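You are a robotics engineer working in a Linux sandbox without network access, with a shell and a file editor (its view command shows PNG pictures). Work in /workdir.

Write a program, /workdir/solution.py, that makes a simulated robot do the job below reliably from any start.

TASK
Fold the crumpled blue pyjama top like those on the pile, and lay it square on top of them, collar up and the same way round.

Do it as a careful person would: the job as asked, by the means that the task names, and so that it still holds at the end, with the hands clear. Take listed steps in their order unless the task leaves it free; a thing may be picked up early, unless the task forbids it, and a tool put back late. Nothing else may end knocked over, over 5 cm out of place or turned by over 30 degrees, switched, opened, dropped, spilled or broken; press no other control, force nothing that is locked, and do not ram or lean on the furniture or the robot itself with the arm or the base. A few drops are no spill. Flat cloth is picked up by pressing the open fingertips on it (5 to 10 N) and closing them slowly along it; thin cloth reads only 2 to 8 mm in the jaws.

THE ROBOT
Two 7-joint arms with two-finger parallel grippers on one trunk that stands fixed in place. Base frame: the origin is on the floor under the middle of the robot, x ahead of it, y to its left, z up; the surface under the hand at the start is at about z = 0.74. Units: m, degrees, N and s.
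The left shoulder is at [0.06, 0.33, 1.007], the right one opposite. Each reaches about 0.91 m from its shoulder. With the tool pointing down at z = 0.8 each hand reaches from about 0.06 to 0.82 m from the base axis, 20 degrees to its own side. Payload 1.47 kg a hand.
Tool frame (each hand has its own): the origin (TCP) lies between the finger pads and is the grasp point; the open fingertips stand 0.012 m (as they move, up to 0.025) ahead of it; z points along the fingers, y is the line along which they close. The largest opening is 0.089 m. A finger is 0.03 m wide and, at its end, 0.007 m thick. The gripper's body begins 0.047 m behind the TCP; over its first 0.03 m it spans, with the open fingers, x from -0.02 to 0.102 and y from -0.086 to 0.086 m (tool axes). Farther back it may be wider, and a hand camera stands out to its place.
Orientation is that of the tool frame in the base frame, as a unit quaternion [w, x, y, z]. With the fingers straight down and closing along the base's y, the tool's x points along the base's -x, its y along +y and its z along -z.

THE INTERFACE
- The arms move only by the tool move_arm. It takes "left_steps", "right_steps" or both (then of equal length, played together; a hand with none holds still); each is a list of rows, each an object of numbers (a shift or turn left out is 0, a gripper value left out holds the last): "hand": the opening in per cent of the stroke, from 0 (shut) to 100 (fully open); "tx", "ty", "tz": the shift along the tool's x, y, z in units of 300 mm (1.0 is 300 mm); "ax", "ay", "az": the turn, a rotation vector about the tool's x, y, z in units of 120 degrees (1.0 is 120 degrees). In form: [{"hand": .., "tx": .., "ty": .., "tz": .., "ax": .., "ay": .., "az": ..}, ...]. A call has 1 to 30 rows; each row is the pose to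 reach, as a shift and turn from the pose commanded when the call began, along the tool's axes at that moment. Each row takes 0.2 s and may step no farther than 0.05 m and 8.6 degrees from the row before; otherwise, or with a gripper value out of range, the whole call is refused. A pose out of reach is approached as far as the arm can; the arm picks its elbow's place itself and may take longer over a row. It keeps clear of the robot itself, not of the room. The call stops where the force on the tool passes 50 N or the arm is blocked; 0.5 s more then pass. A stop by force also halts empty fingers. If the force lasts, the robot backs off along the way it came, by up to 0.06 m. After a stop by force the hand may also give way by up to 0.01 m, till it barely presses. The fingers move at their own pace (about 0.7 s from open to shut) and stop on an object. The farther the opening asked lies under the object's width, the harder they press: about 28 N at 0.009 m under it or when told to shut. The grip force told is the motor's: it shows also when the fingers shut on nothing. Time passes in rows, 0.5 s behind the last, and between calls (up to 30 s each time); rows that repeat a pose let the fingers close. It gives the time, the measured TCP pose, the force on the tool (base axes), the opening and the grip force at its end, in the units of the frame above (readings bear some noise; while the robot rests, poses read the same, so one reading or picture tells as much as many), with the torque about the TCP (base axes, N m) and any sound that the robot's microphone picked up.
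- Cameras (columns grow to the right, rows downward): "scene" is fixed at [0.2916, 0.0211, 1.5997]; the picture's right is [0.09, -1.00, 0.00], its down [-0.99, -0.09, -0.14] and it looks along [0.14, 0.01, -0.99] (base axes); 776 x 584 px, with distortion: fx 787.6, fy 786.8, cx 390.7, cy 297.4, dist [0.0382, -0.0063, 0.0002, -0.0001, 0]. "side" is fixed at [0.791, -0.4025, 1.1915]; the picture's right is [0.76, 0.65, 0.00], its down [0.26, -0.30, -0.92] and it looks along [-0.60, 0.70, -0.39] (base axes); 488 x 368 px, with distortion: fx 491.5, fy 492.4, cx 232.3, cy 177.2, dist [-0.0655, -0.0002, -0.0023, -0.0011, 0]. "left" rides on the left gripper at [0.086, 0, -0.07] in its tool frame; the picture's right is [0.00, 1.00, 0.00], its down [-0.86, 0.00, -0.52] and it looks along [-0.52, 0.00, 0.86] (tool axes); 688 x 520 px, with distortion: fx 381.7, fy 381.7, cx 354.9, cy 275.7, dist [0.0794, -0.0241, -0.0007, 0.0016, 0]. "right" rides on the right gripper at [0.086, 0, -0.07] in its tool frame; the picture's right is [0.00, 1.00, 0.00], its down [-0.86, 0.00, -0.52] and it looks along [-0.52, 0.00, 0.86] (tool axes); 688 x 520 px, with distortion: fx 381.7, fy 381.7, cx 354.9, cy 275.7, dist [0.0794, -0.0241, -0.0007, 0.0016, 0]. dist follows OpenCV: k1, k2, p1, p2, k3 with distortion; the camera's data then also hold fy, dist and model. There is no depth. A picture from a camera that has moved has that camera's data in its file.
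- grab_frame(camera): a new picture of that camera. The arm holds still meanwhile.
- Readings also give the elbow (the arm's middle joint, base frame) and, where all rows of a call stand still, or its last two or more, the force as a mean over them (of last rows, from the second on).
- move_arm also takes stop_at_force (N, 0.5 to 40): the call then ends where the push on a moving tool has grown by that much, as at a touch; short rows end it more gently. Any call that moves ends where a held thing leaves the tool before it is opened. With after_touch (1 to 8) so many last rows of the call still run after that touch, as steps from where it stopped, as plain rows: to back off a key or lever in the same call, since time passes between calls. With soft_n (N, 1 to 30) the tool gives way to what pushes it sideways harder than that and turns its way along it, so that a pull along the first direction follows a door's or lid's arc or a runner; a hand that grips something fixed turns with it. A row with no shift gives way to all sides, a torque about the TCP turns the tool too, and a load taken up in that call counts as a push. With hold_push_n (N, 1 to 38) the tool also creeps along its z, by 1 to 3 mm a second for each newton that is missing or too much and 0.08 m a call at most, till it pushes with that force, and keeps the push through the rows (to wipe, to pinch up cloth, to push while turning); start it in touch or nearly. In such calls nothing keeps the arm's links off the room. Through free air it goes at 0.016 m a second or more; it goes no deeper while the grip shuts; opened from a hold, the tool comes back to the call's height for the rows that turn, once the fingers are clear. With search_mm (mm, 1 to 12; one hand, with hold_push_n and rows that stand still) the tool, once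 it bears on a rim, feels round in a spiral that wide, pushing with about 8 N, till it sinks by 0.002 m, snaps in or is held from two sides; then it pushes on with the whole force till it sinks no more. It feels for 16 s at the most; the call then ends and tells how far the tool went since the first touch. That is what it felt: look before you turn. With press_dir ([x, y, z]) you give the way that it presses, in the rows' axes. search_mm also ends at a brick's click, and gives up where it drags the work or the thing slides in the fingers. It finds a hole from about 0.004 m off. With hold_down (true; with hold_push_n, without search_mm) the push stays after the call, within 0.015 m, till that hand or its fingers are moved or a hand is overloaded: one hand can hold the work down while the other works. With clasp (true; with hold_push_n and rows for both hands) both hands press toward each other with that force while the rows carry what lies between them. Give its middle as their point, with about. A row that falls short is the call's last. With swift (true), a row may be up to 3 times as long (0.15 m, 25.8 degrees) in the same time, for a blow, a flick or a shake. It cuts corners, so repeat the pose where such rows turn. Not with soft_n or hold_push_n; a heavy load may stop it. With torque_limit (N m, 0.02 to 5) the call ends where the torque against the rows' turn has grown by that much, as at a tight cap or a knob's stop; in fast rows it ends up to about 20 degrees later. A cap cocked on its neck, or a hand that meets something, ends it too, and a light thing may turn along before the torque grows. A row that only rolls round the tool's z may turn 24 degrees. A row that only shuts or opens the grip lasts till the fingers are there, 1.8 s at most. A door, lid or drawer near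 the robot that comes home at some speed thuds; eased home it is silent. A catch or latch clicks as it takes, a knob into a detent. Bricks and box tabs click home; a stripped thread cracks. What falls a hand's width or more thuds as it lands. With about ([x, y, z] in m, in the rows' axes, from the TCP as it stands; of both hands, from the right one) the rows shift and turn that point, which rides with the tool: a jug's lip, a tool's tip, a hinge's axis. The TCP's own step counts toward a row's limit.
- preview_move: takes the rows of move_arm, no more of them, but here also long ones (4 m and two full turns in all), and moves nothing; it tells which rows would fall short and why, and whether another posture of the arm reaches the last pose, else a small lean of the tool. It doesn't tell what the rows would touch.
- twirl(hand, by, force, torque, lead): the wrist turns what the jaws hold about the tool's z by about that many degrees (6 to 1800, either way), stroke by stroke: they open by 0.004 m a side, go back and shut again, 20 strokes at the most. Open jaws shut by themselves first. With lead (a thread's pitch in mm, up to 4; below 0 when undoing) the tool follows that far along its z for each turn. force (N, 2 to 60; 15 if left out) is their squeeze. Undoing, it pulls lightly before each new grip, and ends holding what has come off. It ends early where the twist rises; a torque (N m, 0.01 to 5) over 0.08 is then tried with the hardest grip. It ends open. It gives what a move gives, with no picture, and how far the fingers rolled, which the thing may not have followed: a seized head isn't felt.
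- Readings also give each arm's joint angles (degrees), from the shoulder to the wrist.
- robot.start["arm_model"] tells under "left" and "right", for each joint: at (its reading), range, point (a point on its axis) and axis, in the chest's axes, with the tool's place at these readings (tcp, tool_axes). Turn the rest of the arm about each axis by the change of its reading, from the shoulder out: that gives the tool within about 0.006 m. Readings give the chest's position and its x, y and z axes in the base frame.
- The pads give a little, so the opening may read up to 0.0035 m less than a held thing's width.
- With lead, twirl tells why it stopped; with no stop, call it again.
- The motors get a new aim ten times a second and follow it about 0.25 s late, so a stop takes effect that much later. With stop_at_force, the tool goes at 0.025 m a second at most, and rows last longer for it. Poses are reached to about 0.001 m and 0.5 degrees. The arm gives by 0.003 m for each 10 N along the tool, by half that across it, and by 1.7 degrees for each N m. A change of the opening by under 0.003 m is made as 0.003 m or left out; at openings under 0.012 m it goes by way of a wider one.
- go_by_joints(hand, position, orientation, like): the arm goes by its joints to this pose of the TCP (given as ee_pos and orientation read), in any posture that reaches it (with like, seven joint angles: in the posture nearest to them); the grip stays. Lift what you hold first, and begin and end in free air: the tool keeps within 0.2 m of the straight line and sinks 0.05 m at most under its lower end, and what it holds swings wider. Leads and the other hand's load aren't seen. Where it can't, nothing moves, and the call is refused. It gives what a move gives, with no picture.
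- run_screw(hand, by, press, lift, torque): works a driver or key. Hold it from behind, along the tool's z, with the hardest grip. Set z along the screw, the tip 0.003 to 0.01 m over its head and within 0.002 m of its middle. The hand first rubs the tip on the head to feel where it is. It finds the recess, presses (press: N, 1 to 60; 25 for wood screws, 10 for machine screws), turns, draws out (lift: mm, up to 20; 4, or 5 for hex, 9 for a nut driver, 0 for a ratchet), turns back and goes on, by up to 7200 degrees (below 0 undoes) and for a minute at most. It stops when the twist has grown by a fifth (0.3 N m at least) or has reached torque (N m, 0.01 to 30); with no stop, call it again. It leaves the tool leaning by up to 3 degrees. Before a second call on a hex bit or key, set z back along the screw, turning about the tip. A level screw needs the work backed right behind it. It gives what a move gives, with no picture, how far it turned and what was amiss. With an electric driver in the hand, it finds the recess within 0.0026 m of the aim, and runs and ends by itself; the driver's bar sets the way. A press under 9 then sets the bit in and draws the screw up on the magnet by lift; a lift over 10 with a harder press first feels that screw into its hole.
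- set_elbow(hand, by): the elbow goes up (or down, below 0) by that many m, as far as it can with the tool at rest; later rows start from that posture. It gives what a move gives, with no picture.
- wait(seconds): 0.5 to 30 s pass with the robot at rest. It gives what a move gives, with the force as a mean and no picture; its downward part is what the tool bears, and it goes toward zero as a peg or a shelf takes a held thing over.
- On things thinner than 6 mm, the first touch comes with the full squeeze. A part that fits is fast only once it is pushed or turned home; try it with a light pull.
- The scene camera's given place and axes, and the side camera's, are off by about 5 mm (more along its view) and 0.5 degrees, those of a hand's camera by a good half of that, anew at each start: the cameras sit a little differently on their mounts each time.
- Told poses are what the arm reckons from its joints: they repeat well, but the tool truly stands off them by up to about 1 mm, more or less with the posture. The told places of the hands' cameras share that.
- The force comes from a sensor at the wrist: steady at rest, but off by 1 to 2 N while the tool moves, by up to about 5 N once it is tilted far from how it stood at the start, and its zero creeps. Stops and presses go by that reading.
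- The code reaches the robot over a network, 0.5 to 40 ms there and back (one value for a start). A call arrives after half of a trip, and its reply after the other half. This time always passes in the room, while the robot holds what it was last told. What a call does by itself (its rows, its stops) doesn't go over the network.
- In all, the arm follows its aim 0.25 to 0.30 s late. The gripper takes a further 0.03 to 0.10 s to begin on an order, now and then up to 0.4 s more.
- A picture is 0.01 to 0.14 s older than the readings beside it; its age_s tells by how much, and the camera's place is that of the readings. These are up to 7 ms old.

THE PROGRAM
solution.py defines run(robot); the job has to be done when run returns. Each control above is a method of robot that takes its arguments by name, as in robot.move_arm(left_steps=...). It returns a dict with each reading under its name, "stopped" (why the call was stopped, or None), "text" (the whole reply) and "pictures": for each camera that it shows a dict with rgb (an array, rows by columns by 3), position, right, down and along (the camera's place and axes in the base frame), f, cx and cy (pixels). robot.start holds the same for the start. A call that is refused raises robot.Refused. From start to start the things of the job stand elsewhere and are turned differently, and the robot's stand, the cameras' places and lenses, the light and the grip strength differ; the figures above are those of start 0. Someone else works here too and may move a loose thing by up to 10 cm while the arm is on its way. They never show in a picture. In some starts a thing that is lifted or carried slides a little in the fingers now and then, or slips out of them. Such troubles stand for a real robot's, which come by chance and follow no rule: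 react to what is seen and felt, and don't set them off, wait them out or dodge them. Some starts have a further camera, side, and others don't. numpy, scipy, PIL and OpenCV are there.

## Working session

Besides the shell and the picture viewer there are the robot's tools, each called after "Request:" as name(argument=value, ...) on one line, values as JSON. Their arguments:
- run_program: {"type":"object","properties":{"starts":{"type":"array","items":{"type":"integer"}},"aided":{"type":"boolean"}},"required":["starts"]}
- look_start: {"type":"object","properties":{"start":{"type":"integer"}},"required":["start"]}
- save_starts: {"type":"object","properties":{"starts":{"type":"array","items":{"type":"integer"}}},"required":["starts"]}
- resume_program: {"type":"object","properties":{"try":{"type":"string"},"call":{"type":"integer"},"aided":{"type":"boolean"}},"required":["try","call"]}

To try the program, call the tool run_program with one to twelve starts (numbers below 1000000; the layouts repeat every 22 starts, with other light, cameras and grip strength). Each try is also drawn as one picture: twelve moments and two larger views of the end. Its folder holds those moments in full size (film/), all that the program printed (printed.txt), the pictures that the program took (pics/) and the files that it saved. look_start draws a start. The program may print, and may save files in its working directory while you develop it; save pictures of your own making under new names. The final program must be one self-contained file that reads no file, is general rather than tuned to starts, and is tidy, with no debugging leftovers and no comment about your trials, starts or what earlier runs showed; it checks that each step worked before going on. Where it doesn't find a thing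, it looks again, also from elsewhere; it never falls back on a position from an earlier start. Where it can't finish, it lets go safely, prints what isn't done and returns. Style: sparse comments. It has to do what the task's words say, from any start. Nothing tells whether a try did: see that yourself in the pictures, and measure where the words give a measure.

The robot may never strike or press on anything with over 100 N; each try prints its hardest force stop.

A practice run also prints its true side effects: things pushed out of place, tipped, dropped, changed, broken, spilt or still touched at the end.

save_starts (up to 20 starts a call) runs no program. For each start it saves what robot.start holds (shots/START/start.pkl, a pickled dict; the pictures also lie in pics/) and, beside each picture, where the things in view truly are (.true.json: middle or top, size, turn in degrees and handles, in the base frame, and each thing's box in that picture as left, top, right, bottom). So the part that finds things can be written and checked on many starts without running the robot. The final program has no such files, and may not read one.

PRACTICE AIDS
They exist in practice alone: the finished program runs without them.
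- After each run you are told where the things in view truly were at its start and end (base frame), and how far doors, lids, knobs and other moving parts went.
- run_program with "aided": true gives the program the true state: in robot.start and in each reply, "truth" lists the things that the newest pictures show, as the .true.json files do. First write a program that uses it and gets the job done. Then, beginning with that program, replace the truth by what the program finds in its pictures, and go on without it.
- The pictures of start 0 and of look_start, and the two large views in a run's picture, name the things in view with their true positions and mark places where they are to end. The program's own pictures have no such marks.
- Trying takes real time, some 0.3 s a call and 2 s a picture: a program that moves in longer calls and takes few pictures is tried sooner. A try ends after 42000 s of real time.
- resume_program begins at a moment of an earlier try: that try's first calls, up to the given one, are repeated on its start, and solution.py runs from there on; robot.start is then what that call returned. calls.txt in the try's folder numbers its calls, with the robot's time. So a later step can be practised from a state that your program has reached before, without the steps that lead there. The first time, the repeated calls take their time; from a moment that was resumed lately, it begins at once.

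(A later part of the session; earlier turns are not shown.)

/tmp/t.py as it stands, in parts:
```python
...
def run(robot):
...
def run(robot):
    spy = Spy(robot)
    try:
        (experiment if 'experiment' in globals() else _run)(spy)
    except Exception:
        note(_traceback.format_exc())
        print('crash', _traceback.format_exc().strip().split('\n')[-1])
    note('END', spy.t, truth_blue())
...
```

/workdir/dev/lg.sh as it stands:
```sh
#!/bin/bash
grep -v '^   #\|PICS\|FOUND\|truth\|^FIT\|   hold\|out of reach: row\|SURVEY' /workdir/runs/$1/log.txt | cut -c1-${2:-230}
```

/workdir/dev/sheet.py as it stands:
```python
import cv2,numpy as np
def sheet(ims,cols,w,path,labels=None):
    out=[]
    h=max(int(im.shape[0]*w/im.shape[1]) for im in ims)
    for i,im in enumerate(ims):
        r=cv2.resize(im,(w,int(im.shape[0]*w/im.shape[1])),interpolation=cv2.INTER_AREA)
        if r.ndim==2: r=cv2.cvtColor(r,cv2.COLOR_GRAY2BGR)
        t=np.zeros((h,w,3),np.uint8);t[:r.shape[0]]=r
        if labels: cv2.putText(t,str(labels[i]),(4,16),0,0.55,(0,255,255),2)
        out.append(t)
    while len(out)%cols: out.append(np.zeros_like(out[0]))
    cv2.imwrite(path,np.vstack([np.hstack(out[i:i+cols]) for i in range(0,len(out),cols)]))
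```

```bash
cd /workdir; for s in 21 20 16; do echo "=== $s"; dev/lg.sh 016_start$s 210; done
```

```text
=== 21
BOX centre [0.547, -0.614] axis 1.3 w 0.175 l 0.213 fill 0.96 spill 0.003
SHIFT 0.26
ACT cost 0.0 strip R(0.639,-0.318 28 0,0) -> R(0.474,0.216 28 8,-11)  on 110 keys 4 r143
ACT cost 22.5 ends L(0.462,0.221 21 0,0) R(0.615,-0.115 35 0,0) -> L(0.681,0.186 7 -13,-3) R(0.761,-0.267 21 0,0)  on 10 keys 4 r920
ACT cost 0.1 strip R(0.703,-0.256 1 0,0) -> R(0.474,0.216 1 8,-11)  on 110 keys 4 r1635
ACT cost 22.5 ends L(0.464,0.207 15 0,0) R(0.590,-0.189 -3 0,0) -> L(0.681,0.186 8 -13,-3) R(0.761,-0.267 -11 0,0)  on 10 keys 4 r2036
ACT cost 59.5 cuff1+cuff-1 L(0.475,0.036 41 0,0) R(0.748,-0.249 -12 0,0) -> L(0.730,0.121 7 -1,-2) R(0.796,-0.270 -46 9,0)  on 10 keys 4 r2538
ACT cost 45.1 hem1+hem-1 L(0.485,0.002 -78 0,0) R(0.541,-0.270 -63 0,0) -> L(0.399,-0.043 -80 30,5) R(0.441,-0.300 -65 10,2)  on -170 keys 4 r3441
READY foldable True rough 5.8 corners [0.015, 0.052, 0.006, 0.026] neck 0.003 hem 0.002
FLAT at call 131
ACT cost 0.6 fold L(0.660,0.066 10 0,0) R(0.402,-0.032 10 0,0) -> L(0.694,-0.121 10 8,-18) R(0.420,-0.127 10 -7,39)  on -80 keys 6 r3937
ACT cost 0.0  R(0.695,-0.303 8 0,0) -> R(0.676,-0.160 8 6,-40)  on 98 keys 6 r4253
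ACT cost 0.0  R(0.471,-0.298 8 0,0) -> R(0.458,-0.202 8 6,-40)  on 98 keys 6 r4573
BOX centre [0.603, -0.143] axis 9.4 w 0.167 l 0.432 fill 0.97 spill 0.004
STRIP at call 176
ACT cost 8.0  L(0.393,-0.117 -81 3,-20) R(0.413,-0.235 -81 -4,25) -> L(0.767,-0.055 -81 16,-20) R(0.786,-0.173 -81 5,26)  on 9 keys 6 r4803
BOX centre [0.72, -0.127] axis 8.7 w 0.166 l 0.218 fill 0.94 spill 0.002
BUNDLE at call 193
BOX centre [0.547, -0.615] axis 1.7 w 0.175 l 0.212 fill 0.96 spill 0.004
SHIFT 0.26
   shape fault 0.8
ACT cost 12.6  L(0.608,-0.082 -81 26,-11) R(0.627,-0.203 -81 8,27) -> L(0.417,0.052 0 16,-0) R(0.539,0.052 0 -27,8) top L(0.422,-0.219 0 17,-13) R(0.534,-0.219 0 -28,13) wrench 6 on 90 keys 5 r5201
BOX centre [0.482, -0.03] axis -90.8 w 0.173 l 0.224 fill 0.93 spill 0.004
   shape fault 0.55
SLID [0.547, -0.615] 0.26
BOX centre [0.531, -0.352] axis 7.0 w 0.175 l 0.212 fill 0.97 spill 0.003
SHIFT 0.0
ACT cost 3.9  L(0.548,0.076 -16 -26,-17) R(0.419,0.077 -1 10,-0) -> L(0.423,-0.301 82 21,-23) R(0.438,-0.429 97 22,19) top L(0.676,-0.278 82 39,-28) R(0.690,-0.390 97 1,16) wrench 8 on -173 keys 5 r5980
BOX centre [0.521, -0.356] axis 8.2 w 0.187 l 0.223 fill 0.93 spill 0.008
   shape fault 0.65
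   place fault 1.0 off [-0.01, -0.003] 1.3 out [0.012, 0.011] in [0.013, 0.003] motif [0.002, -0.002]
DONE
SLID [0.531, -0.352] -0.263
RETURNED {'name': 'folded green pyjama top', 'centre': [0.535, -0.606, 0.771], 'size': [0.189, 0.229, 0.021], 'yaw': -89.0, 'tilt': 0, 'foot_top_z': [0.761, 0.782]} {'name': 'folded yellow pyjama top', 'centre'
END 462.1 {'name': 'blue pyjama top', 'centre': [0.515, -0.607, 0.797], 'corners': [[0.632, -0.691, 0.79], [0.623, -0.535, 0.802], [0.418, -0.533, 0.792], [0.422, -0.688, 0.796]], 'top_z': 0.825, 'own_corners':
=== 20
BOX centre [0.451, -0.515] axis 2.2 w 0.174 l 0.214 fill 0.96 spill 0.004
SHIFT 0.08
ACT cost 0.0 strip R(0.526,-0.194 40 0,0) -> R(0.460,0.227 40 3,-7)  on 100 keys 4 r148
ACT cost 16.2 ends L(0.451,0.239 15 0,0) R(0.491,-0.140 -27 0,0) -> L(0.615,0.234 29 -28,-10) R(0.772,-0.199 -13 4,-0)  on 20 keys 4 r883
ACT cost 44.4 cuff1+cuff-1 L(0.620,0.213 -108 0,-0) R(0.542,-0.175 -25 0,0) -> L(0.608,0.077 -78 -25,-12) R(0.740,-0.300 5 -5,-3)  on 20 keys 4 r1503
ACT cost 35.1 hem1+hem-1 L(0.400,-0.035 -73 0,0) R(0.479,-0.306 107 0,0) -> L(0.425,0.204 -120 9,-5) R(0.290,-0.025 60 26,-15)  on 150 keys 4 r2138
ACT cost 41.7 hem1+cuff1 L(0.290,-0.037 -37 0,0) R(0.545,-0.220 7 0,0) -> L(0.778,0.061 -106 13,-5) R(0.703,-0.228 -62 -12,4)  on -13 keys 4 r2628
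READY foldable True rough 20.1 corners [-0.002, -0.001, 0.008, 0.074] neck -0.003 hem -0.004
ACT cost 23.9 hem1+cuff1 L(0.540,0.172 -102 0,-0) R(0.364,-0.084 63 0,0) -> L(0.366,0.203 -82 9,0) R(0.292,-0.087 84 19,-4)  on 173 keys 4 r3189
READY foldable True rough 0.0 corners [0.008, 0.008, 0.02, 0.018] neck 0.008 hem 0.012
FLAT at call 136
ACT cost 0.6 fold L(0.352,0.208 -89 0,0) R(0.290,-0.104 91 0,0) -> L(0.449,0.209 -89 -40,-1) R(0.502,-0.101 91 -40,-1)  on 1 keys 6 r3574
ACT cost 0.7  L(0.635,0.199 -87 0,-0) R(0.712,-0.043 93 -0,5) -> L(0.531,0.193 -87 16,2) R(0.481,-0.056 93 13,5)  on -177 keys 6 r3926
BOX centre [0.504, 0.022] axis -88.4 w 0.179 l 0.422 fill 0.95 spill 0.003
STRIP at call 170
ACT cost 2.8  L(0.557,0.221 2 -20,-1) R(0.430,0.218 2 20,1) -> L(0.567,-0.142 2 -22,-26) R(0.440,-0.146 2 9,10)  on -88 keys 6 r4182
BOX centre [0.503, -0.083] axis -88.5 w 0.174 l 0.211 fill 0.95 spill 0.007
BUNDLE at call 185
BOX centre [0.451, -0.516] axis 2.1 w 0.173 l 0.212 fill 0.97 spill 0.003
SHIFT 0.1
   shape fault 0.63
SLID [0.451, -0.516] 0.1
BOX centre [0.443, -0.411] axis 6.3 w 0.175 l 0.215 fill 0.96 spill 0.004
SHIFT 0.0
ACT cost 4.1  L(0.435,0.015 1 20,1) R(0.565,0.019 -14 -17,-8) -> L(0.342,-0.357 -84 28,-19) R(0.356,-0.487 -99 32,23) top L(0.582,-0.339 -84 34,-28) R(0.595,-0.451 -99 -2,20) wrench 13 on -174 keys 5 r4559
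BOX centre [0.444, -0.414] axis 8.4 w 0.184 l 0.241 fill 0.95 spill 0.004
   shape fault 0.68
   place fault 0.9 off [0.001, -0.003] 2.1 out [0.008, 0.004] in [-0.003, 0.007] motif [-0.002, 0.025]
DONE
SLID [0.443, -0.411] -0.104
RETURNED {'name': 'folded green pyjama top', 'centre': [0.44, -0.507, 0.771], 'size': [0.189, 0.229, 0.021], 'yaw': -89.0, 'tilt': 0, 'foot_top_z': [0.761, 0.782]} {'name': 'folded yellow pyjama top', 'centre':
END 393.4 {'name': 'blue pyjama top', 'centre': [0.428, -0.508, 0.796], 'corners': [[0.541, -0.594, 0.789], [0.536, -0.409, 0.78], [0.328, -0.43, 0.808], [0.331, -0.599, 0.804]], 'top_z': 0.815, 'own_corners': 
=== 16
BOX centre [0.599, -0.363] axis 1.5 w 0.174 l 0.206 fill 0.97 spill 0.003
SHIFT 0.08
ACT cost 0.3 strip L(0.660,-0.049 24 0,0) -> L(0.518,-0.216 24 5,1)  on -110 keys 4 r118
ACT cost 27.8 ends L(0.603,0.158 -13 0,-0) R(0.505,-0.222 -20 0,0) -> L(0.737,0.230 2 -5,-2) R(0.737,-0.230 -6 -5,2)  on -0 keys 4 r882
ACT cost 57.9 hem1+hem-1 L(0.465,0.109 -73 0,0) R(0.478,-0.159 92 0,0) -> L(0.828,0.136 -97 18,-11) R(0.738,-0.099 68 4,5)  on -20 keys 4 r1530
ACT cost 57.1 hem-1+cuff-1 L(0.463,-0.058 -44 0,0) R(0.733,-0.106 -1 0,0) -> L(0.798,0.185 -127 10,-2) R(0.785,-0.073 -83 14,2)  on 3 keys 4 r2041
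READY foldable True rough 83.8 corners [0.034, 0.036, 0.059, 0.0] neck 0.007 hem 0.041
ACT cost 57.8 hem1+cuff1 L(0.806,0.199 -29 13,-7) R(0.787,-0.092 77 6,24) -> L(0.793,0.205 -49 7,-10) R(0.685,-0.049 58 -14,32)  on -17 keys 4 r2566
READY foldable True rough 0.8 corners [0.027, 0.024, 0.009, 0.0] neck 0.007 hem 0.002
FLAT at call 113
ACT cost 0.7 fold L(0.418,0.283 -82 0,0) R(0.428,-0.033 83 0,0) -> L(0.599,0.264 -82 -33,4) R(0.524,-0.045 83 -40,5)  on -7 keys 6 r3224
ACT cost 1.6  L(0.796,0.203 -69 7,-19) R(0.701,-0.056 81 0,0) -> L(0.625,0.221 -69 16,-20) R(0.605,-0.041 81 27,-6)  on 171 keys 6 r3441
BOX centre [0.592, 0.127] axis 84.5 w 0.164 l 0.431 fill 0.94 spill 0.001
STRIP at call 140
ACT cost 4.4  L(0.508,-0.068 -5 25,-2) R(0.623,-0.079 -5 -20,2) -> L(0.538,0.248 -5 14,-41) R(0.654,0.237 -5 2,45)  on 85 keys 7 r3739
BOX centre [0.594, 0.188] axis 85.4 w 0.167 l 0.212 fill 0.95 spill 0.005
BUNDLE at call 158
BOX centre [0.6, -0.363] axis 1.6 w 0.175 l 0.206 fill 0.97 spill 0.003
SHIFT 0.08
   shape fault 0.76
SLID [0.6, -0.363] 0.08
BOX centre [0.591, -0.278] axis 6.5 w 0.174 l 0.207 fill 0.97 spill 0.003
SHIFT 0.0
ACT cost 5.6  L(0.647,0.084 -5 -15,1) R(0.525,0.094 -35 8,20) -> L(0.489,-0.228 93 32,-13) R(0.503,-0.350 66 16,13) top L(0.731,-0.213 93 45,-19) R(0.742,-0.311 66 7,12) wrench 11 on -174 keys 5 r4209
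BOX centre [0.584, -0.288] axis 2.4 w 0.189 l 0.218 fill 0.93 spill 0.006
   shape fault 0.55
   place fault 1.66 off [-0.008, -0.009] -4.0 out [0.01, 0.02] in [0.016, 0.013] motif [0.006, 0.027]
   shape fault 0.55
SET DOWN <run_path>.Trouble: the folded top is out of reach
ACT cost 0.5 strip R(0.687,-0.330 64 0,0) -> R(0.434,0.236 64 14,-14)  on 130 keys 4 r4865
ACT cost 28.7 ends L(0.433,0.210 48 0,0) R(0.734,-0.095 57 3,4) -> L(0.752,0.310 3 -3,-0) R(0.752,-0.150 13 2,3)  on -0 keys 4 r5235
ACT cost 0.2 strip L(0.679,0.269 46 0,0) -> L(0.518,-0.156 46 0,0)  on -110 keys 4 r5674
ACT cost 28.5 ends L(0.562,0.204 2 0,0) R(0.498,-0.152 -24 0,0) -> L(0.752,0.310 12 -3,-0) R(0.752,-0.150 -14 2,2)  on -0 keys 4 r6029
ACT cost 0.1 strip L(0.632,-0.089 -41 0,0) -> L(0.518,-0.156 -41 9,17)  on -110 keys 4 r6542
ACT cost 28.6 ends L(0.712,0.224 -51 0,-0) R(0.510,-0.140 -43 0,0) -> L(0.752,0.310 -22 -3,-0) R(0.752,-0.150 -13 2,2)  on -0 keys 4 r6849
ACT cost 89.7 hem1+cuff1 L(0.734,0.282 0 0,0) R(0.506,0.164 40 0,0) -> L(0.798,0.235 68 8,-1) R(0.826,-0.061 108 27,1)  on -3 keys 4 r7125
ACT cost 30.4 ends L(0.823,0.233 -34 12,-8) R(0.425,0.067 -77 0,0) -> L(0.737,0.310 34 -5,8) R(0.737,-0.150 -10 -1,2)  on -0 keys 4 r7468
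ACT cost 78.8 hem1+cuff1 L(0.740,0.298 -29 4,-2) R(0.518,0.208 32 4,3) -> L(0.790,0.188 48 9,2) R(0.826,-0.063 108 24,5)  on -3 keys 4 r7787
SET DOWN <run_path>.GiveUp: time
SLID [0.591, -0.278] -0.085
SLID [0.642, 0.092] -0.454
SLID [0.647, -0.241] -0.121
SET DOWN <run_path>.GiveUp: it does not slide
END 634.6 {'name': 'blue pyjama top', 'centre': [0.677, -0.246, 0.756], 'corners': [[0.826, -0.308, 0.742], [0.894, -0.144, 0.751], [0.47, -0.195, 0.751], [0.544, -0.3, 0.766]], 'top_z': 0.805, 'own_corners': [
```

```bash
cd /workdir; for s in 4 12 3; do echo "=== $s"; dev/lg.sh 016_start$s 200; done
```

```text
=== 4
BOX centre [0.547, -0.318] axis 1.4 w 0.175 l 0.214 fill 0.96 spill 0.003
SHIFT 0.0
ACT cost 0.2 strip L(0.593,-0.011 23 0,0) -> L(0.436,-0.179 23 15,26)  on -120 keys 4 r151
ACT cost 21.8 ends L(0.579,0.192 -24 0,-0) R(0.421,-0.181 -32 0,0) -> L(0.736,0.250 -2 -5,0) R(0.736,-0.210 -9 -4,1)  on -0 keys 4 r853
ACT cost 46.0 hem1+hem-1 L(0.473,0.127 -73 0,0) R(0.475,-0.140 92 0,0) -> L(0.448,0.253 -85 10,-2) R(0.397,0.008 80 28,-6)  on 170 keys 4 r1481
READY foldable True rough 10.4 corners [0.0, 0.051, 0.0, 0.05] neck 0.006 hem 0.008
FLAT at call 79
ACT cost 0.2 fold L(0.395,-0.009 -13 0,0) R(0.624,-0.100 -13 0,0) -> L(0.418,0.088 -13 -9,-39) R(0.663,0.071 -13 4,2)  on 77 keys 6 r1969
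ACT cost 0.1  L(0.765,0.237 -10 5,-1) -> L(0.740,0.097 -10 14,22)  on -100 keys 6 r2310
ACT cost 0.0  L(0.481,0.264 -11 0,-0) -> L(0.463,0.169 -11 7,39)  on -101 keys 6 r2574
BOX centre [0.609, 0.094] axis -15.7 w 0.172 l 0.424 fill 0.96 spill 0.009
STRIP at call 121
ACT cost 2.3  L(0.431,0.196 74 -5,-19) R(0.396,0.073 74 5,19) -> L(0.784,0.097 74 7,-23) R(0.750,-0.026 74 3,22)  on -16 keys 6 r2877
BOX centre [0.715, 0.062] axis -15.0 w 0.177 l 0.213 fill 0.97 spill 0.010
BUNDLE at call 138
BOX centre [0.546, -0.318] axis 1.5 w 0.174 l 0.213 fill 0.96 spill 0.003
SHIFT 0.0
   shape fault 0.86
ACT cost 11.9  L(0.635,0.152 75 5,-27) R(0.600,0.024 75 26,3) -> L(0.543,-0.050 0 -28,-8) R(0.409,-0.050 0 11,7) top L(0.538,0.217 0 -29,-12) R(0.414,0.217 0 12,12) wrench 8 on -90 keys 5 r3262
BOX centre [0.478, 0.035] axis 95.4 w 0.182 l 0.224 fill 0.95 spill 0.006
   shape fault 0.48
ACT cost 1.3  L(0.419,-0.077 5 18,26) R(0.557,-0.064 5 -17,22) -> L(0.444,-0.252 -89 24,-20) R(0.447,-0.390 -89 20,19) top L(0.697,-0.250 -89 38,-27) R(0.701,-0.379 -89 3,19) wrench 8 on -179 keys 5 r
BOX centre [0.544, -0.312] axis 3.6 w 0.193 l 0.228 fill 0.95 spill 0.008
   shape fault 0.7
   place fault 1.93 off [-0.002, 0.007] 2.2 out [0.009, 0.023] in [0.005, 0.005] motif [-0.004, 0.008]
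   shape fault 0.7
SET DOWN <run_path>.Trouble: the folded top is out of reach
ACT cost 0.2 strip R(0.636,-0.234 -21 0,-0) -> R(0.403,0.196 -21 19,-23)  on 130 keys 4 r4438
ACT cost 21.9 ends L(0.378,0.204 42 0,0) R(0.590,-0.152 47 0,0) -> L(0.736,0.250 11 -5,0) R(0.736,-0.210 16 -4,1)  on -0 keys 4 r4821
ACT cost 0.1 strip L(0.530,-0.037 -82 0,0) -> L(0.436,-0.179 -82 8,13)  on -120 keys 4 r5246
ACT cost 22.0 ends L(0.742,0.166 -70 0,-0) R(0.437,-0.178 -40 0,0) -> L(0.736,0.250 -29 -5,0) R(0.736,-0.210 2 -4,1)  on -0 keys 4 r5716
ACT cost 74.2 cuff1+cuff-1 L(0.745,0.246 -25 0,-0) R(0.466,-0.094 -32 0,0) -> L(0.414,0.241 14 9,1) R(0.412,-0.166 7 11,-2)  on 180 keys 4 r6131
ACT cost 41.0 hem1+cuff1 L(0.412,0.254 6 0,0) R(0.707,0.157 20 23,9) -> L(0.395,0.332 -71 9,-3) R(0.371,0.034 -56 25,-23)  on 167 keys 4 r6655
READY foldable True rough 1.9 corners [0.031, 0.009, 0.0, 0.026] neck 0.007 hem 0.008
ACT cost 48.7 hem1+cuff1 L(0.761,0.142 -77 2,-10) R(0.586,-0.047 58 0,0) -> L(0.784,0.167 -41 7,-7) R(0.753,-0.078 93 7,3)  on 3 keys 4 r7037
READY foldable True rough 0.1 corners [0.013, 0.012, 0.022, 0.0] neck 0.001 hem 0.005
FLAT at call 316
ACT cost 0.7 fold L(0.374,0.089 -78 0,0) R(0.491,-0.136 87 0,0) -> L(0.592,0.136 -78 -32,-10) R(0.586,-0.120 87 -27,-3)  on 12 keys 6 r7392
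ACT cost 1.4  L(0.791,0.178 -65 6,-14) R(0.756,-0.105 85 1,15) -> L(0.572,0.135 -65 14,-11) R(0.660,-0.117 85 18,17)  on -170 keys 6 r7579
SET DOWN <run_path>.GiveUp: time
RETURNED {'name': 'folded green pyjama top', 'centre': [0.551, -0.315, 0.771], 'size': [0.189, 0.229, 0.021], 'yaw': -89.0, 'tilt': 0, 'foot_top_z': [0.761, 0.782]} {'name': 'folded yellow pyjama top'
END 541.9 {'name': 'blue pyjama top', 'centre': [0.625, 0.077, 0.747], 'corners': [[0.773, -0.114, 0.749], [0.779, 0.223, 0.745], [0.481, 0.237, 0.748], [0.563, -0.163, 0.742]], 'top_z': 0.785, 'own_c
=== 12
BOX centre [0.705, -0.117] axis 1.5 w 0.172 l 0.212 fill 0.97 spill 0.003
SHIFT 0.0
ACT cost 0.4 strip L(0.750,0.187 43 0,0) -> L(0.675,0.010 43 3,9)  on -90 keys 4 r131
ACT cost 69.4 ends L(0.611,0.414 13 0,0) R(0.668,0.002 -10 0,0) -> L(0.830,0.450 6 16,3) R(0.830,-0.010 -18 33,3)  on -0 keys 4 r872
ACT cost 0.3 strip L(0.654,0.209 -66 0,0) -> L(0.675,-0.010 -66 4,8)  on -90 keys 4 r1511
ACT cost 64.6 ends L(0.751,0.417 -21 0,-0) R(0.681,-0.012 -0 0,0) -> L(0.815,0.430 -12 12,1) R(0.815,-0.030 9 27,3)  on -0 keys 4 r1940
ACT cost 131.4 hem1+cuff1 L(0.566,0.071 -29 0,0) R(0.815,-0.033 14 24,6) -> L(0.855,0.291 -113 21,-2) R(0.772,0.000 -70 32,-18)  on -7 keys 4 r2486
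ACT cost 194.9 cuff1+cuff-1 L(0.860,0.266 -33 21,-14) R(0.528,0.279 55 14,20) -> L(0.841,0.342 -37 21,-30) R(0.533,0.376 51 18,34)  on 90 keys 4 r3157
SET DOWN <run_path>.Trouble: stopped in row 1 (right hand): the held thing left the tool; the commanded pose is now the measured one
ACT cost 0.3 strip L(0.658,0.207 31 0,0) -> L(0.635,-0.027 31 6,18)  on -100 keys 4 r3653
ACT cost 64.6 ends L(0.531,0.307 49 0,0) R(0.662,-0.038 45 0,0) -> L(0.815,0.430 28 12,1) R(0.815,-0.030 24 27,3)  on -0 keys 4 r4133
SET DOWN <run_path>.Trouble: the cloth is not in the fingers
ACT cost 0.1 strip L(0.629,-0.036 -17 0,0) -> L(0.635,-0.047 -17 0,0)  on -100 keys 4 r4407
ACT cost 62.6 ends L(0.602,0.375 10 0,0) R(0.670,-0.040 33 0,0) -> L(0.815,0.410 0 12,1) R(0.815,-0.050 24 24,2)  on -0 keys 4 r4848
ACT cost 128.0 hem1+cuff1 L(0.630,0.313 -65 0,0) R(0.634,0.010 100 0,0) -> L(0.870,0.269 -80 25,-10) R(0.799,-0.015 86 28,-4)  on -23 keys 4 r5290
ACT cost 137.6 cuff1+cuff-1 L(0.527,0.255 56 0,0) R(0.803,-0.039 24 18,8) -> L(0.842,0.379 8 18,-2) R(0.808,0.000 -24 33,-5)  on -10 keys 4 r5832
ACT cost 117.5 hem1+hem-1 L(0.611,0.388 79 0,0) R(0.559,0.120 79 0,0) -> L(0.914,0.239 60 41,-15) R(0.786,0.017 60 29,-4)  on -30 keys 4 r6286
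ACT cost 90.2 hem-1+cuff-1 L(0.526,0.083 -22 0,0) R(0.789,-0.000 -7 25,-3) -> L(0.841,0.269 -106 17,-2) R(0.790,0.009 -91 41,-19)  on -7 keys 4 r6788
READY foldable True rough 397.4 corners [0.008, 0.03, 0.076, 0.0] neck 0.032 hem 0.046
ACT cost 100.3 hem1+cuff1 L(0.851,0.299 -17 19,-6) R(0.830,-0.009 30 26,15) -> L(0.839,0.271 -23 17,-7) R(0.784,-0.017 23 14,15)  on -7 keys 4 r7139
READY foldable True rough 0.0 corners [0.007, 0.019, 0.004, 0.006] neck 0.005 hem -0.002
FLAT at call 282
ACT cost 0.8 fold L(0.527,0.315 -71 0,0) R(0.528,-0.037 94 0,0) -> L(0.623,0.325 -71 -29,-2) R(0.625,-0.030 94 -14,-0)  on 4 keys 6 r7505
SET DOWN <run_path>.GiveUp: time
RETURNED {'name': 'folded green pyjama top', 'centre': [0.721, -0.178, 0.771], 'size': [0.189, 0.229, 0.021], 'yaw': -70.0, 'tilt': 0, 'foot_top_z': [0.761, 0.782]} {'name': 'folded yellow pyjama top'
END 469.5 {'name': 'blue pyjama top', 'centre': [0.646, 0.163, 0.739], 'corners': [[0.8, -0.04, 0.742], [0.85, 0.286, 0.759], [0.488, 0.316, 0.734], [0.488, -0.057, 0.734]], 'top_z': 0.771, 'own_corne
=== 3
BOX centre [0.405, -0.361] axis 2.1 w 0.175 l 0.217 fill 0.96 spill 0.005
SHIFT 0.0
ACT cost 0.2 strip L(0.475,-0.052 21 0,0) -> L(0.356,-0.176 21 19,23)  on -130 keys 4 r143
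ACT cost 14.3 ends L(0.564,0.142 -29 0,-0) R(0.341,-0.178 -22 0,0) -> L(0.746,0.199 -14 -1,3) R(0.589,-0.234 -7 -28,10)  on -20 keys 4 r918
ACT cost 31.6 hem1+hem-1 L(0.456,0.168 -108 0,-0) R(0.372,-0.082 57 0,0) -> L(0.257,0.018 -50 16,8) R(0.414,-0.173 115 3,8)  on -140 keys 4 r1750
READY foldable True rough 2.0 corners [-0.002, 0.035, 0.006, 0.037] neck 0.006 hem 0.005
FLAT at call 85
ACT cost 0.3 fold L(0.449,0.261 41 0,0) R(0.247,0.043 41 0,0) -> L(0.556,0.139 41 -25,29) R(0.315,-0.034 41 -26,30)  on -49 keys 6 r2255
ACT cost 0.3  L(0.666,-0.036 39 0,0) R(0.428,-0.182 39 0,0) -> L(0.561,0.096 39 12,-18) R(0.366,-0.104 39 25,-31)  on 129 keys 6 r2574
BOX centre [0.475, 0.047] axis 40.8 w 0.165 l 0.426 fill 1.00 spill 0.007
STRIP at call 116
ACT cost 1.7  L(0.280,-0.033 -34 12,-8) R(0.367,-0.133 -49 -13,15) -> L(0.548,0.204 -34 -21,-37) R(0.643,0.105 -49 -7,20)  on 41 keys 6 r2999
BOX centre [0.557, 0.115] axis 40.8 w 0.167 l 0.207 fill 0.98 spill 0.006
BUNDLE at call 132
BOX centre [0.405, -0.361] axis 1.9 w 0.175 l 0.217 fill 0.96 spill 0.004
SHIFT 0.0
   shape fault 1.03
ACT cost 12.3  L(0.443,0.098 -34 19,1) R(0.523,0.005 -49 2,35) -> L(0.263,0.047 15 13,-3) R(0.385,0.047 -0 -28,-31) top L(0.264,-0.214 15 15,-9) R(0.384,-0.214 -0 -30,9) wrench 16 on 90 keys 5 r3325
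BOX centre [0.326, -0.036] axis -94.5 w 0.173 l 0.231 fill 0.95 spill 0.004
   shape fault 0.49
ACT cost 2.6  L(0.399,0.068 -20 -27,-15) R(0.270,0.078 -5 13,-25) -> L(0.298,-0.300 76 20,-22) R(0.303,-0.429 92 7,19) top L(0.560,-0.299 76 19,-26) R(0.563,-0.413 92 -1,19) wrench 5 on -178 keys 5 r3
BOX centre [0.406, -0.358] axis 3.5 w 0.188 l 0.245 fill 0.92 spill 0.011
   shape fault 0.91
   place fault 1.5 off [0.001, 0.003] 1.5 out [0.011, 0.018] in [-0.004, 0.004] motif [-0.013, 0.018]
   shape fault 0.91
SET DOWN <run_path>.Trouble: the folded top is out of reach
ACT cost 0.1 strip R(0.511,-0.408 46 0,0) -> R(0.425,0.216 46 9,-16)  on 110 keys 4 r4391
ACT cost 14.3 ends L(0.426,0.194 27 0,0) R(0.534,-0.198 26 0,0) -> L(0.746,0.199 -8 -1,3) R(0.589,-0.234 -10 -28,10)  on -20 keys 4 r4784
ACT cost 27.0 hem-1+cuff-1 L(0.422,0.090 -82 0,0) R(0.541,-0.209 99 0,0) -> L(0.727,0.194 -103 -5,-3) R(0.728,-0.117 78 -1,0)  on 13 keys 4 r5227
READY foldable True rough 0.0 corners [0.004, 0.008, 0.013, -0.001] neck 0.004 hem 0.009
FLAT at call 245
ACT cost 0.6 fold L(0.335,0.034 -68 0,0) R(0.509,-0.192 -53 0,0) -> L(0.564,0.126 -68 -37,-15) R(0.597,-0.152 -53 -26,-11)  on 22 keys 6 r5698
ACT cost 1.3  L(0.745,0.183 -71 0,-0) R(0.775,-0.115 -41 11,-10) -> L(0.534,0.109 -71 24,12) R(0.688,-0.154 -41 26,-4)  on -161 keys 6 r5947
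BOX centre [0.575, 0.025] axis 113.5 w 0.157 l 0.429 fill 0.97 spill 0.011
STRIP at call 276
ACT cost 12.4  L(0.705,-0.138 -82 4,-30) R(0.605,-0.182 68 9,23) -> L(0.557,0.187 -82 2,-38) R(0.453,0.138 68 39,-31)  on 113 keys 6 r6240
BOX centre [0.529, 0.122] axis 111.6 w 0.164 l 0.210 fill 0.96 spill 0.005
BUNDLE at call 293
BOX centre [0.405, -0.361] axis 2.1 w 0.174 l 0.217 fill 0.96 spill 0.005
SHIFT 0.0
   shape fault 0.88
ACT cost 5.9  L(0.622,0.052 22 -19,-7) R(0.510,0.008 7 2,24) -> L(0.308,-0.305 76 28,-19) R(0.313,-0.425 77 7,18) top L(0.549,-0.305 76 19,-25) R(0.553,-0.407 77 -1,19) wrench 12 on -178 keys 5 r6608
       ['left hand out of reach, approached as far as the arm can: row 4 (row 4: the arm would meet the other arm; short by 0.018 m and 0.0 degrees)']
BOX centre [0.403, -0.363] axis 0.9 w 0.170 l 0.239 fill 0.95 spill 0.004
   shape fault 0.58
   place fault 1.07 off [-0.002, -0.001] -1.3 out [0.013, 0.001] in [-0.001, 0.01] motif [-0.009, 0.017]
   shape fault 0.58
SET DOWN <run_path>.Trouble: the folded top is out of reach
ACT cost 0.3 strip R(0.506,-0.305 -44 0,-0) -> R(0.425,0.216 -44 9,-16)  on 110 keys 4 r7073
ACT cost 14.2 ends L(0.414,0.231 19 0,0) R(0.462,-0.183 22 0,0) -> L(0.746,0.199 -7 -1,3) R(0.589,-0.234 -4 -28,10)  on -20 keys 4 r7329
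ACT cost 22.9 hem1+cuff1 L(0.583,0.240 20 0,0) R(0.419,-0.021 51 0,0) -> L(0.720,0.211 58 -7,-3) R(0.750,-0.085 89 6,2)  on 13 keys 4 r7661
SET DOWN <run_path>.GiveUp: time
RETURNED {'name': 'folded green pyjama top', 'centre': [0.401, -0.365, 0.771], 'size': [0.189, 0.229, 0.021], 'yaw': -89.0, 'tilt': 0, 'foot_top_z': [0.761, 0.782]} {'name': 'folded yellow pyjama top'
END 580.5 {'name': 'blue pyjama top', 'centre': [0.608, 0.037, 0.746], 'corners': [[0.782, 0.185, 0.753], [0.571, 0.262, 0.743], [0.391, -0.022, 0.742], [0.591, -0.239, 0.749]], 'top_z': 0.765, 'own_c
```

```bash
cd /workdir; cat dev/stages.py; cat dev/show.py; for s in 21 20 16 4 3; do echo == $s; ls runs/016_start$s | grep -v npz | tr '\n' ' '; echo; grep -n "PICS" runs/016_start$s/log.txt | tail -22 | tr '\n' ';'; echo; done; ls runs/016_start4/pics | head -20
```

```text
"""stages.py OUT run[,run]: enlarged maps at every BOX of the blue top"""
import sys,glob,re,cv2,numpy as np
sys.path.insert(0,'/workdir/dev')
from sheet import sheet
ims,labs=[],[]
most=int(sys.argv[3]) if len(sys.argv)>3 else 5
for r in sys.argv[2].split(','):
    d='/workdir/runs/'+r; fs=sorted(glob.glob(d+'/m*_*.png'),key=lambda f:int(re.findall(r'/m(\d+)_',f)[0])); n=0; row=[]; last=None
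    for line in open(d+'/log.txt'):
        if line.startswith(('FOUND','SURVEY','ACT')): last=(fs[n],line); n+=1
        if line.startswith('FLAT'): row.append((last[0],'flat'))
        if line.startswith('BOX') and 'blue' in last[0]: row.append((last[0],' '.join(re.findall(r'[wl] 0(\.\d+)',line))))
    skip=int(sys.argv[4]) if len(sys.argv)>4 else 0
    row=row[skip:skip+most]
    for f,t in row:
        im=cv2.imread(f); m=(im[...,0].astype(int)-im[...,2]>15)&(im[...,0].astype(int)-im[...,1]>8); m=cv2.erode(np.uint8(m),np.ones((7,7)))>0
        c=np.median(np.argwhere(m),0).astype(int); h=140 if t=='flat' or float(t.split()[1])>0.3 else 85
        im=cv2.copyMakeBorder(im,h,h,h,h,0)[c[0]:c[0]+2*h,c[1]:c[1]+2*h]
        ims.append(cv2.resize(im,(320,320),interpolation=cv2.INTER_CUBIC)); labs.append(r.split('t')[-1]+' '+f.split('/')[-1][:3]+' '+t)
    for _ in range(most-len(row)): ims.append(np.zeros((320,320,3),np.uint8)); labs.append('')
sheet(ims,most,300,sys.argv[1],labs)
import sys,glob
sys.path.insert(0,'/workdir/dev')
from tools import *
# show.py run cams cols width [from to]
run,cams,cols,w=sys.argv[1],sys.argv[2].split(','),int(sys.argv[3]),int(sys.argv[4])
fs=[f for r in run.split(',') for f in sorted(glob.glob(f'/workdir/runs/{r}/pics/*.png')) if f[:-4].split('_')[-1] in cams]
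if len(sys.argv)>5:
    fs=[f for f in fs if int(sys.argv[5])<=int(os.path.basename(f)[:3])<=int(sys.argv[6])]
sheet([cv2.imread(f) for f in fs],cols,w,'/workdir/view/a.png',[f.split('/')[-3][4:]+' '+f.split('/')[-1][:-4] for f in fs])
print(len(fs))
== 21
calls.txt film film.png log.txt m01_blue.png m02_pile.png m03_pile.png m04_clear.png m05_blue.png m06_act.png m07_blue.png m08_act.png m09_blue.png m10_act.png m11_blue.png m12_act.png m13_blue.png m14_act.png m15_blue.png m16_act.png m17_blue.png m18_act.png m19_blue.png m20_act.png m21_blue.png m22_act.png m23_blue.png m24_act.png m25_blue.png m26_pile.png m27_act.png m28_blue.png m29_pile.png m30_act.png m31_blue.png m32_pile.png pics printed.txt solution.py 
57:PICS hang 54;59:PICS before release 57;77:PICS before release 73;95:PICS hang 89;97:PICS before release 92;118:PICS hang 107;120:PICS before release 110;140:PICS hang 124;142:PICS before release 127;154:PICS flat 133;165:PICS before release 144;181:PICS before release 159;195:PICS before release 172;203:PICS strip 178;214:PICS before release 189;221:PICS bundle 195;242:PICS held 214;244:PICS before release 217;252:PICS placed 225;278:PICS held 248;280:PICS before release 251;289:PICS placed 260;
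== 20
calls.txt film film.png log.txt m01_blue.png m02_pile.png m03_pile.png m04_clear.png m05_blue.png m06_act.png m07_blue.png m08_act.png m09_blue.png m10_act.png m11_blue.png m12_act.png m13_blue.png m14_act.png m15_blue.png m16_act.png m17_blue.png m18_act.png m19_blue.png m20_act.png m21_blue.png m22_act.png m23_blue.png m24_pile.png m25_pile.png m26_act.png m27_blue.png m28_pile.png pics printed.txt solution.py 
38:PICS before release 37;56:PICS hang 53;58:PICS before release 56;80:PICS hang 72;82:PICS before release 75;103:PICS hang 90;105:PICS before release 93;127:PICS hang 110;129:PICS before release 113;151:PICS hang 129;153:PICS before release 132;165:PICS flat 138;179:PICS before release 152;194:PICS before release 166;202:PICS strip 172;211:PICS before release 181;218:PICS bundle 187;248:PICS held 213;250:PICS before release 216;258:PICS placed 224;
== 16
calls.txt film film.png log.txt m01_blue.png m02_pile.png m03_pile.png m04_clear.png m05_blue.png m06_act.png m07_blue.png m08_act.png m09_blue.png m10_act.png m11_blue.png m12_act.png m13_blue.png m14_act.png m15_blue.png m16_act.png m17_blue.png m18_act.png m19_blue.png m20_act.png m21_blue.png m22_pile.png m23_pile.png m24_act.png m25_blue.png m26_blue.png m27_act.png m28_blue.png m29_act.png m30_blue.png m31_act.png m32_blue.png m33_act.png m34_blue.png m35_act.png m36_blue.png m37_act.png m38_blue.png m39_act.png m40_blue.png m41_act.png m42_blue.png m43_act.png m44_pile.png m45_pile.png m46_pile.png pics printed.txt solution.py 
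139:PICS flat 115;147:PICS before release 123;161:PICS before release 136;169:PICS strip 142;181:PICS before release 154;188:PICS bundle 160;217:PICS held 185;219:PICS before release 188;228:PICS placed 197;249:PICS before release 212;266:PICS hang 227;268:PICS before release 230;285:PICS before release 245;305:PICS hang 263;307:PICS before release 266;325:PICS before release 282;341:PICS hang 296;343:PICS before release 299;365:PICS hang 315;367:PICS before release 318;384:PICS hang 333;386:PICS before release 336;
== 4
calls.txt film film.png log.txt m01_blue.png m02_pile.png m03_pile.png m04_clear.png m05_blue.png m06_act.png m07_blue.png m08_act.png m09_blue.png m10_act.png m11_blue.png m12_act.png m13_blue.png m14_act.png m15_blue.png m16_act.png m17_blue.png m18_act.png m19_blue.png m20_pile.png m21_act.png m22_blue.png m23_act.png m24_blue.png m25_blue.png m26_act.png m27_blue.png m28_act.png m29_blue.png m30_act.png m31_blue.png m32_act.png m33_blue.png m34_act.png m35_blue.png m36_act.png m37_blue.png m38_act.png m39_blue.png m40_act.png m41_blue.png m42_act.png pics printed.txt solution.py 
151:PICS before release 134;158:PICS bundle 140;176:PICS held 156;178:PICS before release 159;186:PICS placed 167;198:PICS held 178;200:PICS before release 181;208:PICS placed 189;227:PICS before release 202;245:PICS hang 218;247:PICS before release 221;269:PICS before release 237;287:PICS hang 253;289:PICS before release 256;310:PICS hang 271;312:PICS before release 274;332:PICS hang 289;334:PICS before release 292;357:PICS hang 309;359:PICS before release 312;371:PICS flat 318;381:PICS before release 328;
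== 3
calls.txt film film.png log.txt m01_blue.png m02_pile.png m03_pile.png m04_clear.png m05_blue.png m06_act.png m07_blue.png m08_act.png m09_blue.png m10_act.png m11_blue.png m12_act.png m13_blue.png m14_act.png m15_blue.png m16_act.png m17_blue.png m18_pile.png m19_act.png m20_blue.png m21_act.png m22_blue.png m23_blue.png m24_act.png m25_blue.png m26_act.png m27_blue.png m28_act.png m29_blue.png m30_act.png m31_blue.png m32_act.png m33_blue.png m34_act.png m35_blue.png m36_pile.png m37_act.png m38_blue.png m39_blue.png m40_act.png m41_blue.png m42_act.png m43_blue.png m44_act.png pics printed.txt solution.py 
171:PICS before release 155;180:PICS placed 164;193:PICS held 176;195:PICS before release 179;204:PICS placed 188;224:PICS before release 202;243:PICS hang 219;245:PICS before release 222;264:PICS hang 235;266:PICS before release 238;279:PICS flat 247;288:PICS before release 256;303:PICS before release 272;311:PICS strip 278;321:PICS before release 288;329:PICS bundle 295;347:PICS held 311;349:PICS before release 314;359:PICS placed 323;379:PICS before release 337;397:PICS hang 353;399:PICS before release 356;
000_left.json
000_left.png
000_right.json
000_right.png
000_scene.json
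000_scene.png
000_side.json
000_side.png
005_left.json
005_left.png
006_right.json
006_right.png
008_left.json
008_left.png
009_right.json
009_right.png
012_left.json
012_left.png
013_right.json
013_right.png
```

View /workdir/runs/016_start21/film.png

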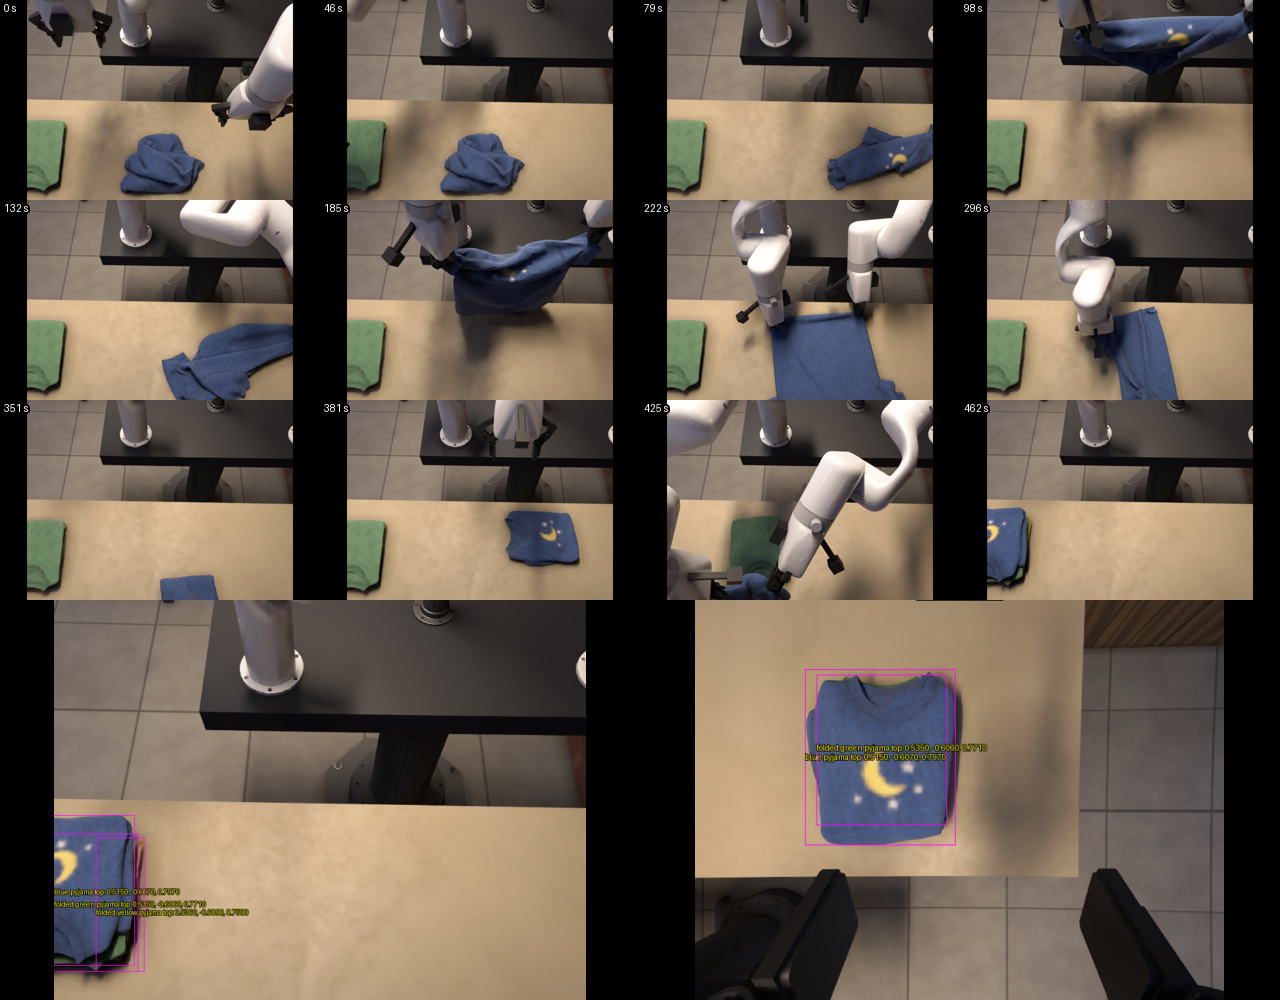

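```bash
cd /workdir; cat > dev/placed.py <<'E'
"""placed.py OUT run[,run]: for each placement on the pile: map before, map after, the two close views, side/scene"""
import sys,glob,re,cv2,os,numpy as np
sys.path.insert(0,'/workdir/dev')
from sheet import sheet
ims,labs=[],[]
def crop(f,h):
    im=cv2.imread(f); m=(im[...,0].astype(int)-im[...,2]>15)&(im[...,0].astype(int)-im[...,1]>8); m=cv2.erode(np.uint8(m),np.ones((7,7)))>0
    c=np.median(np.argwhere(m),0).astype(int) if m.any() else np.array(im.shape[:2])//2
    im=cv2.copyMakeBorder(im,h,h,h,h,0)[c[0]:c[0]+2*h,c[1]:c[1]+2*h]
    return cv2.resize(im,(320,320),interpolation=cv2.INTER_CUBIC)
for r in sys.argv[2].split(','):
    d='/workdir/runs/'+r; fs=sorted(glob.glob(d+'/m*_*.png'),key=lambda f:int(re.findall(r'/m(\d+)_',f)[0])); n=0; blues=[]; call=0; held=0
    pics=sorted(glob.glob(d+'/pics/*.png'))
    for line in open(d+'/log.txt'):
        if line.startswith(('FOUND','SURVEY','ACT')):
            if 'blue' in fs[n]: blues.append(fs[n])
            n+=1
        if line.startswith('PICS placed'): call=int(line.split()[-1])
        if 'place fault' in line:
            num=lambda f:int(os.path.basename(f)[:3])
            hand=[f for f in pics if num(f)<=call and f.endswith(('left.png','right.png'))][-2:]
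            fixed=[f for f in pics if call-2<=num(f)<=call and f.endswith(('scene.png','side.png'))]
            row=[(crop(blues[-2],85),'before'),(crop(blues[-1],85),' '.join(line.split()[2:3]+re.findall(r'out (\[.*?\])',line)))]+[(crop(f,150),os.path.basename(f)) for f in hand]+[(crop(f,130),os.path.basename(f)) for f in fixed[-1:]]
            for im,t in row: ims.append(im); labs.append(r.split('t')[-1]+' '+t)
sheet(ims,5,300,sys.argv[1],labs)
E
python dev/placed.py view/a.png 016_start16,016_start4,016_start3; python dev/placed.py view/b.png 016_start21,016_start20
```

```text
(no output)
```

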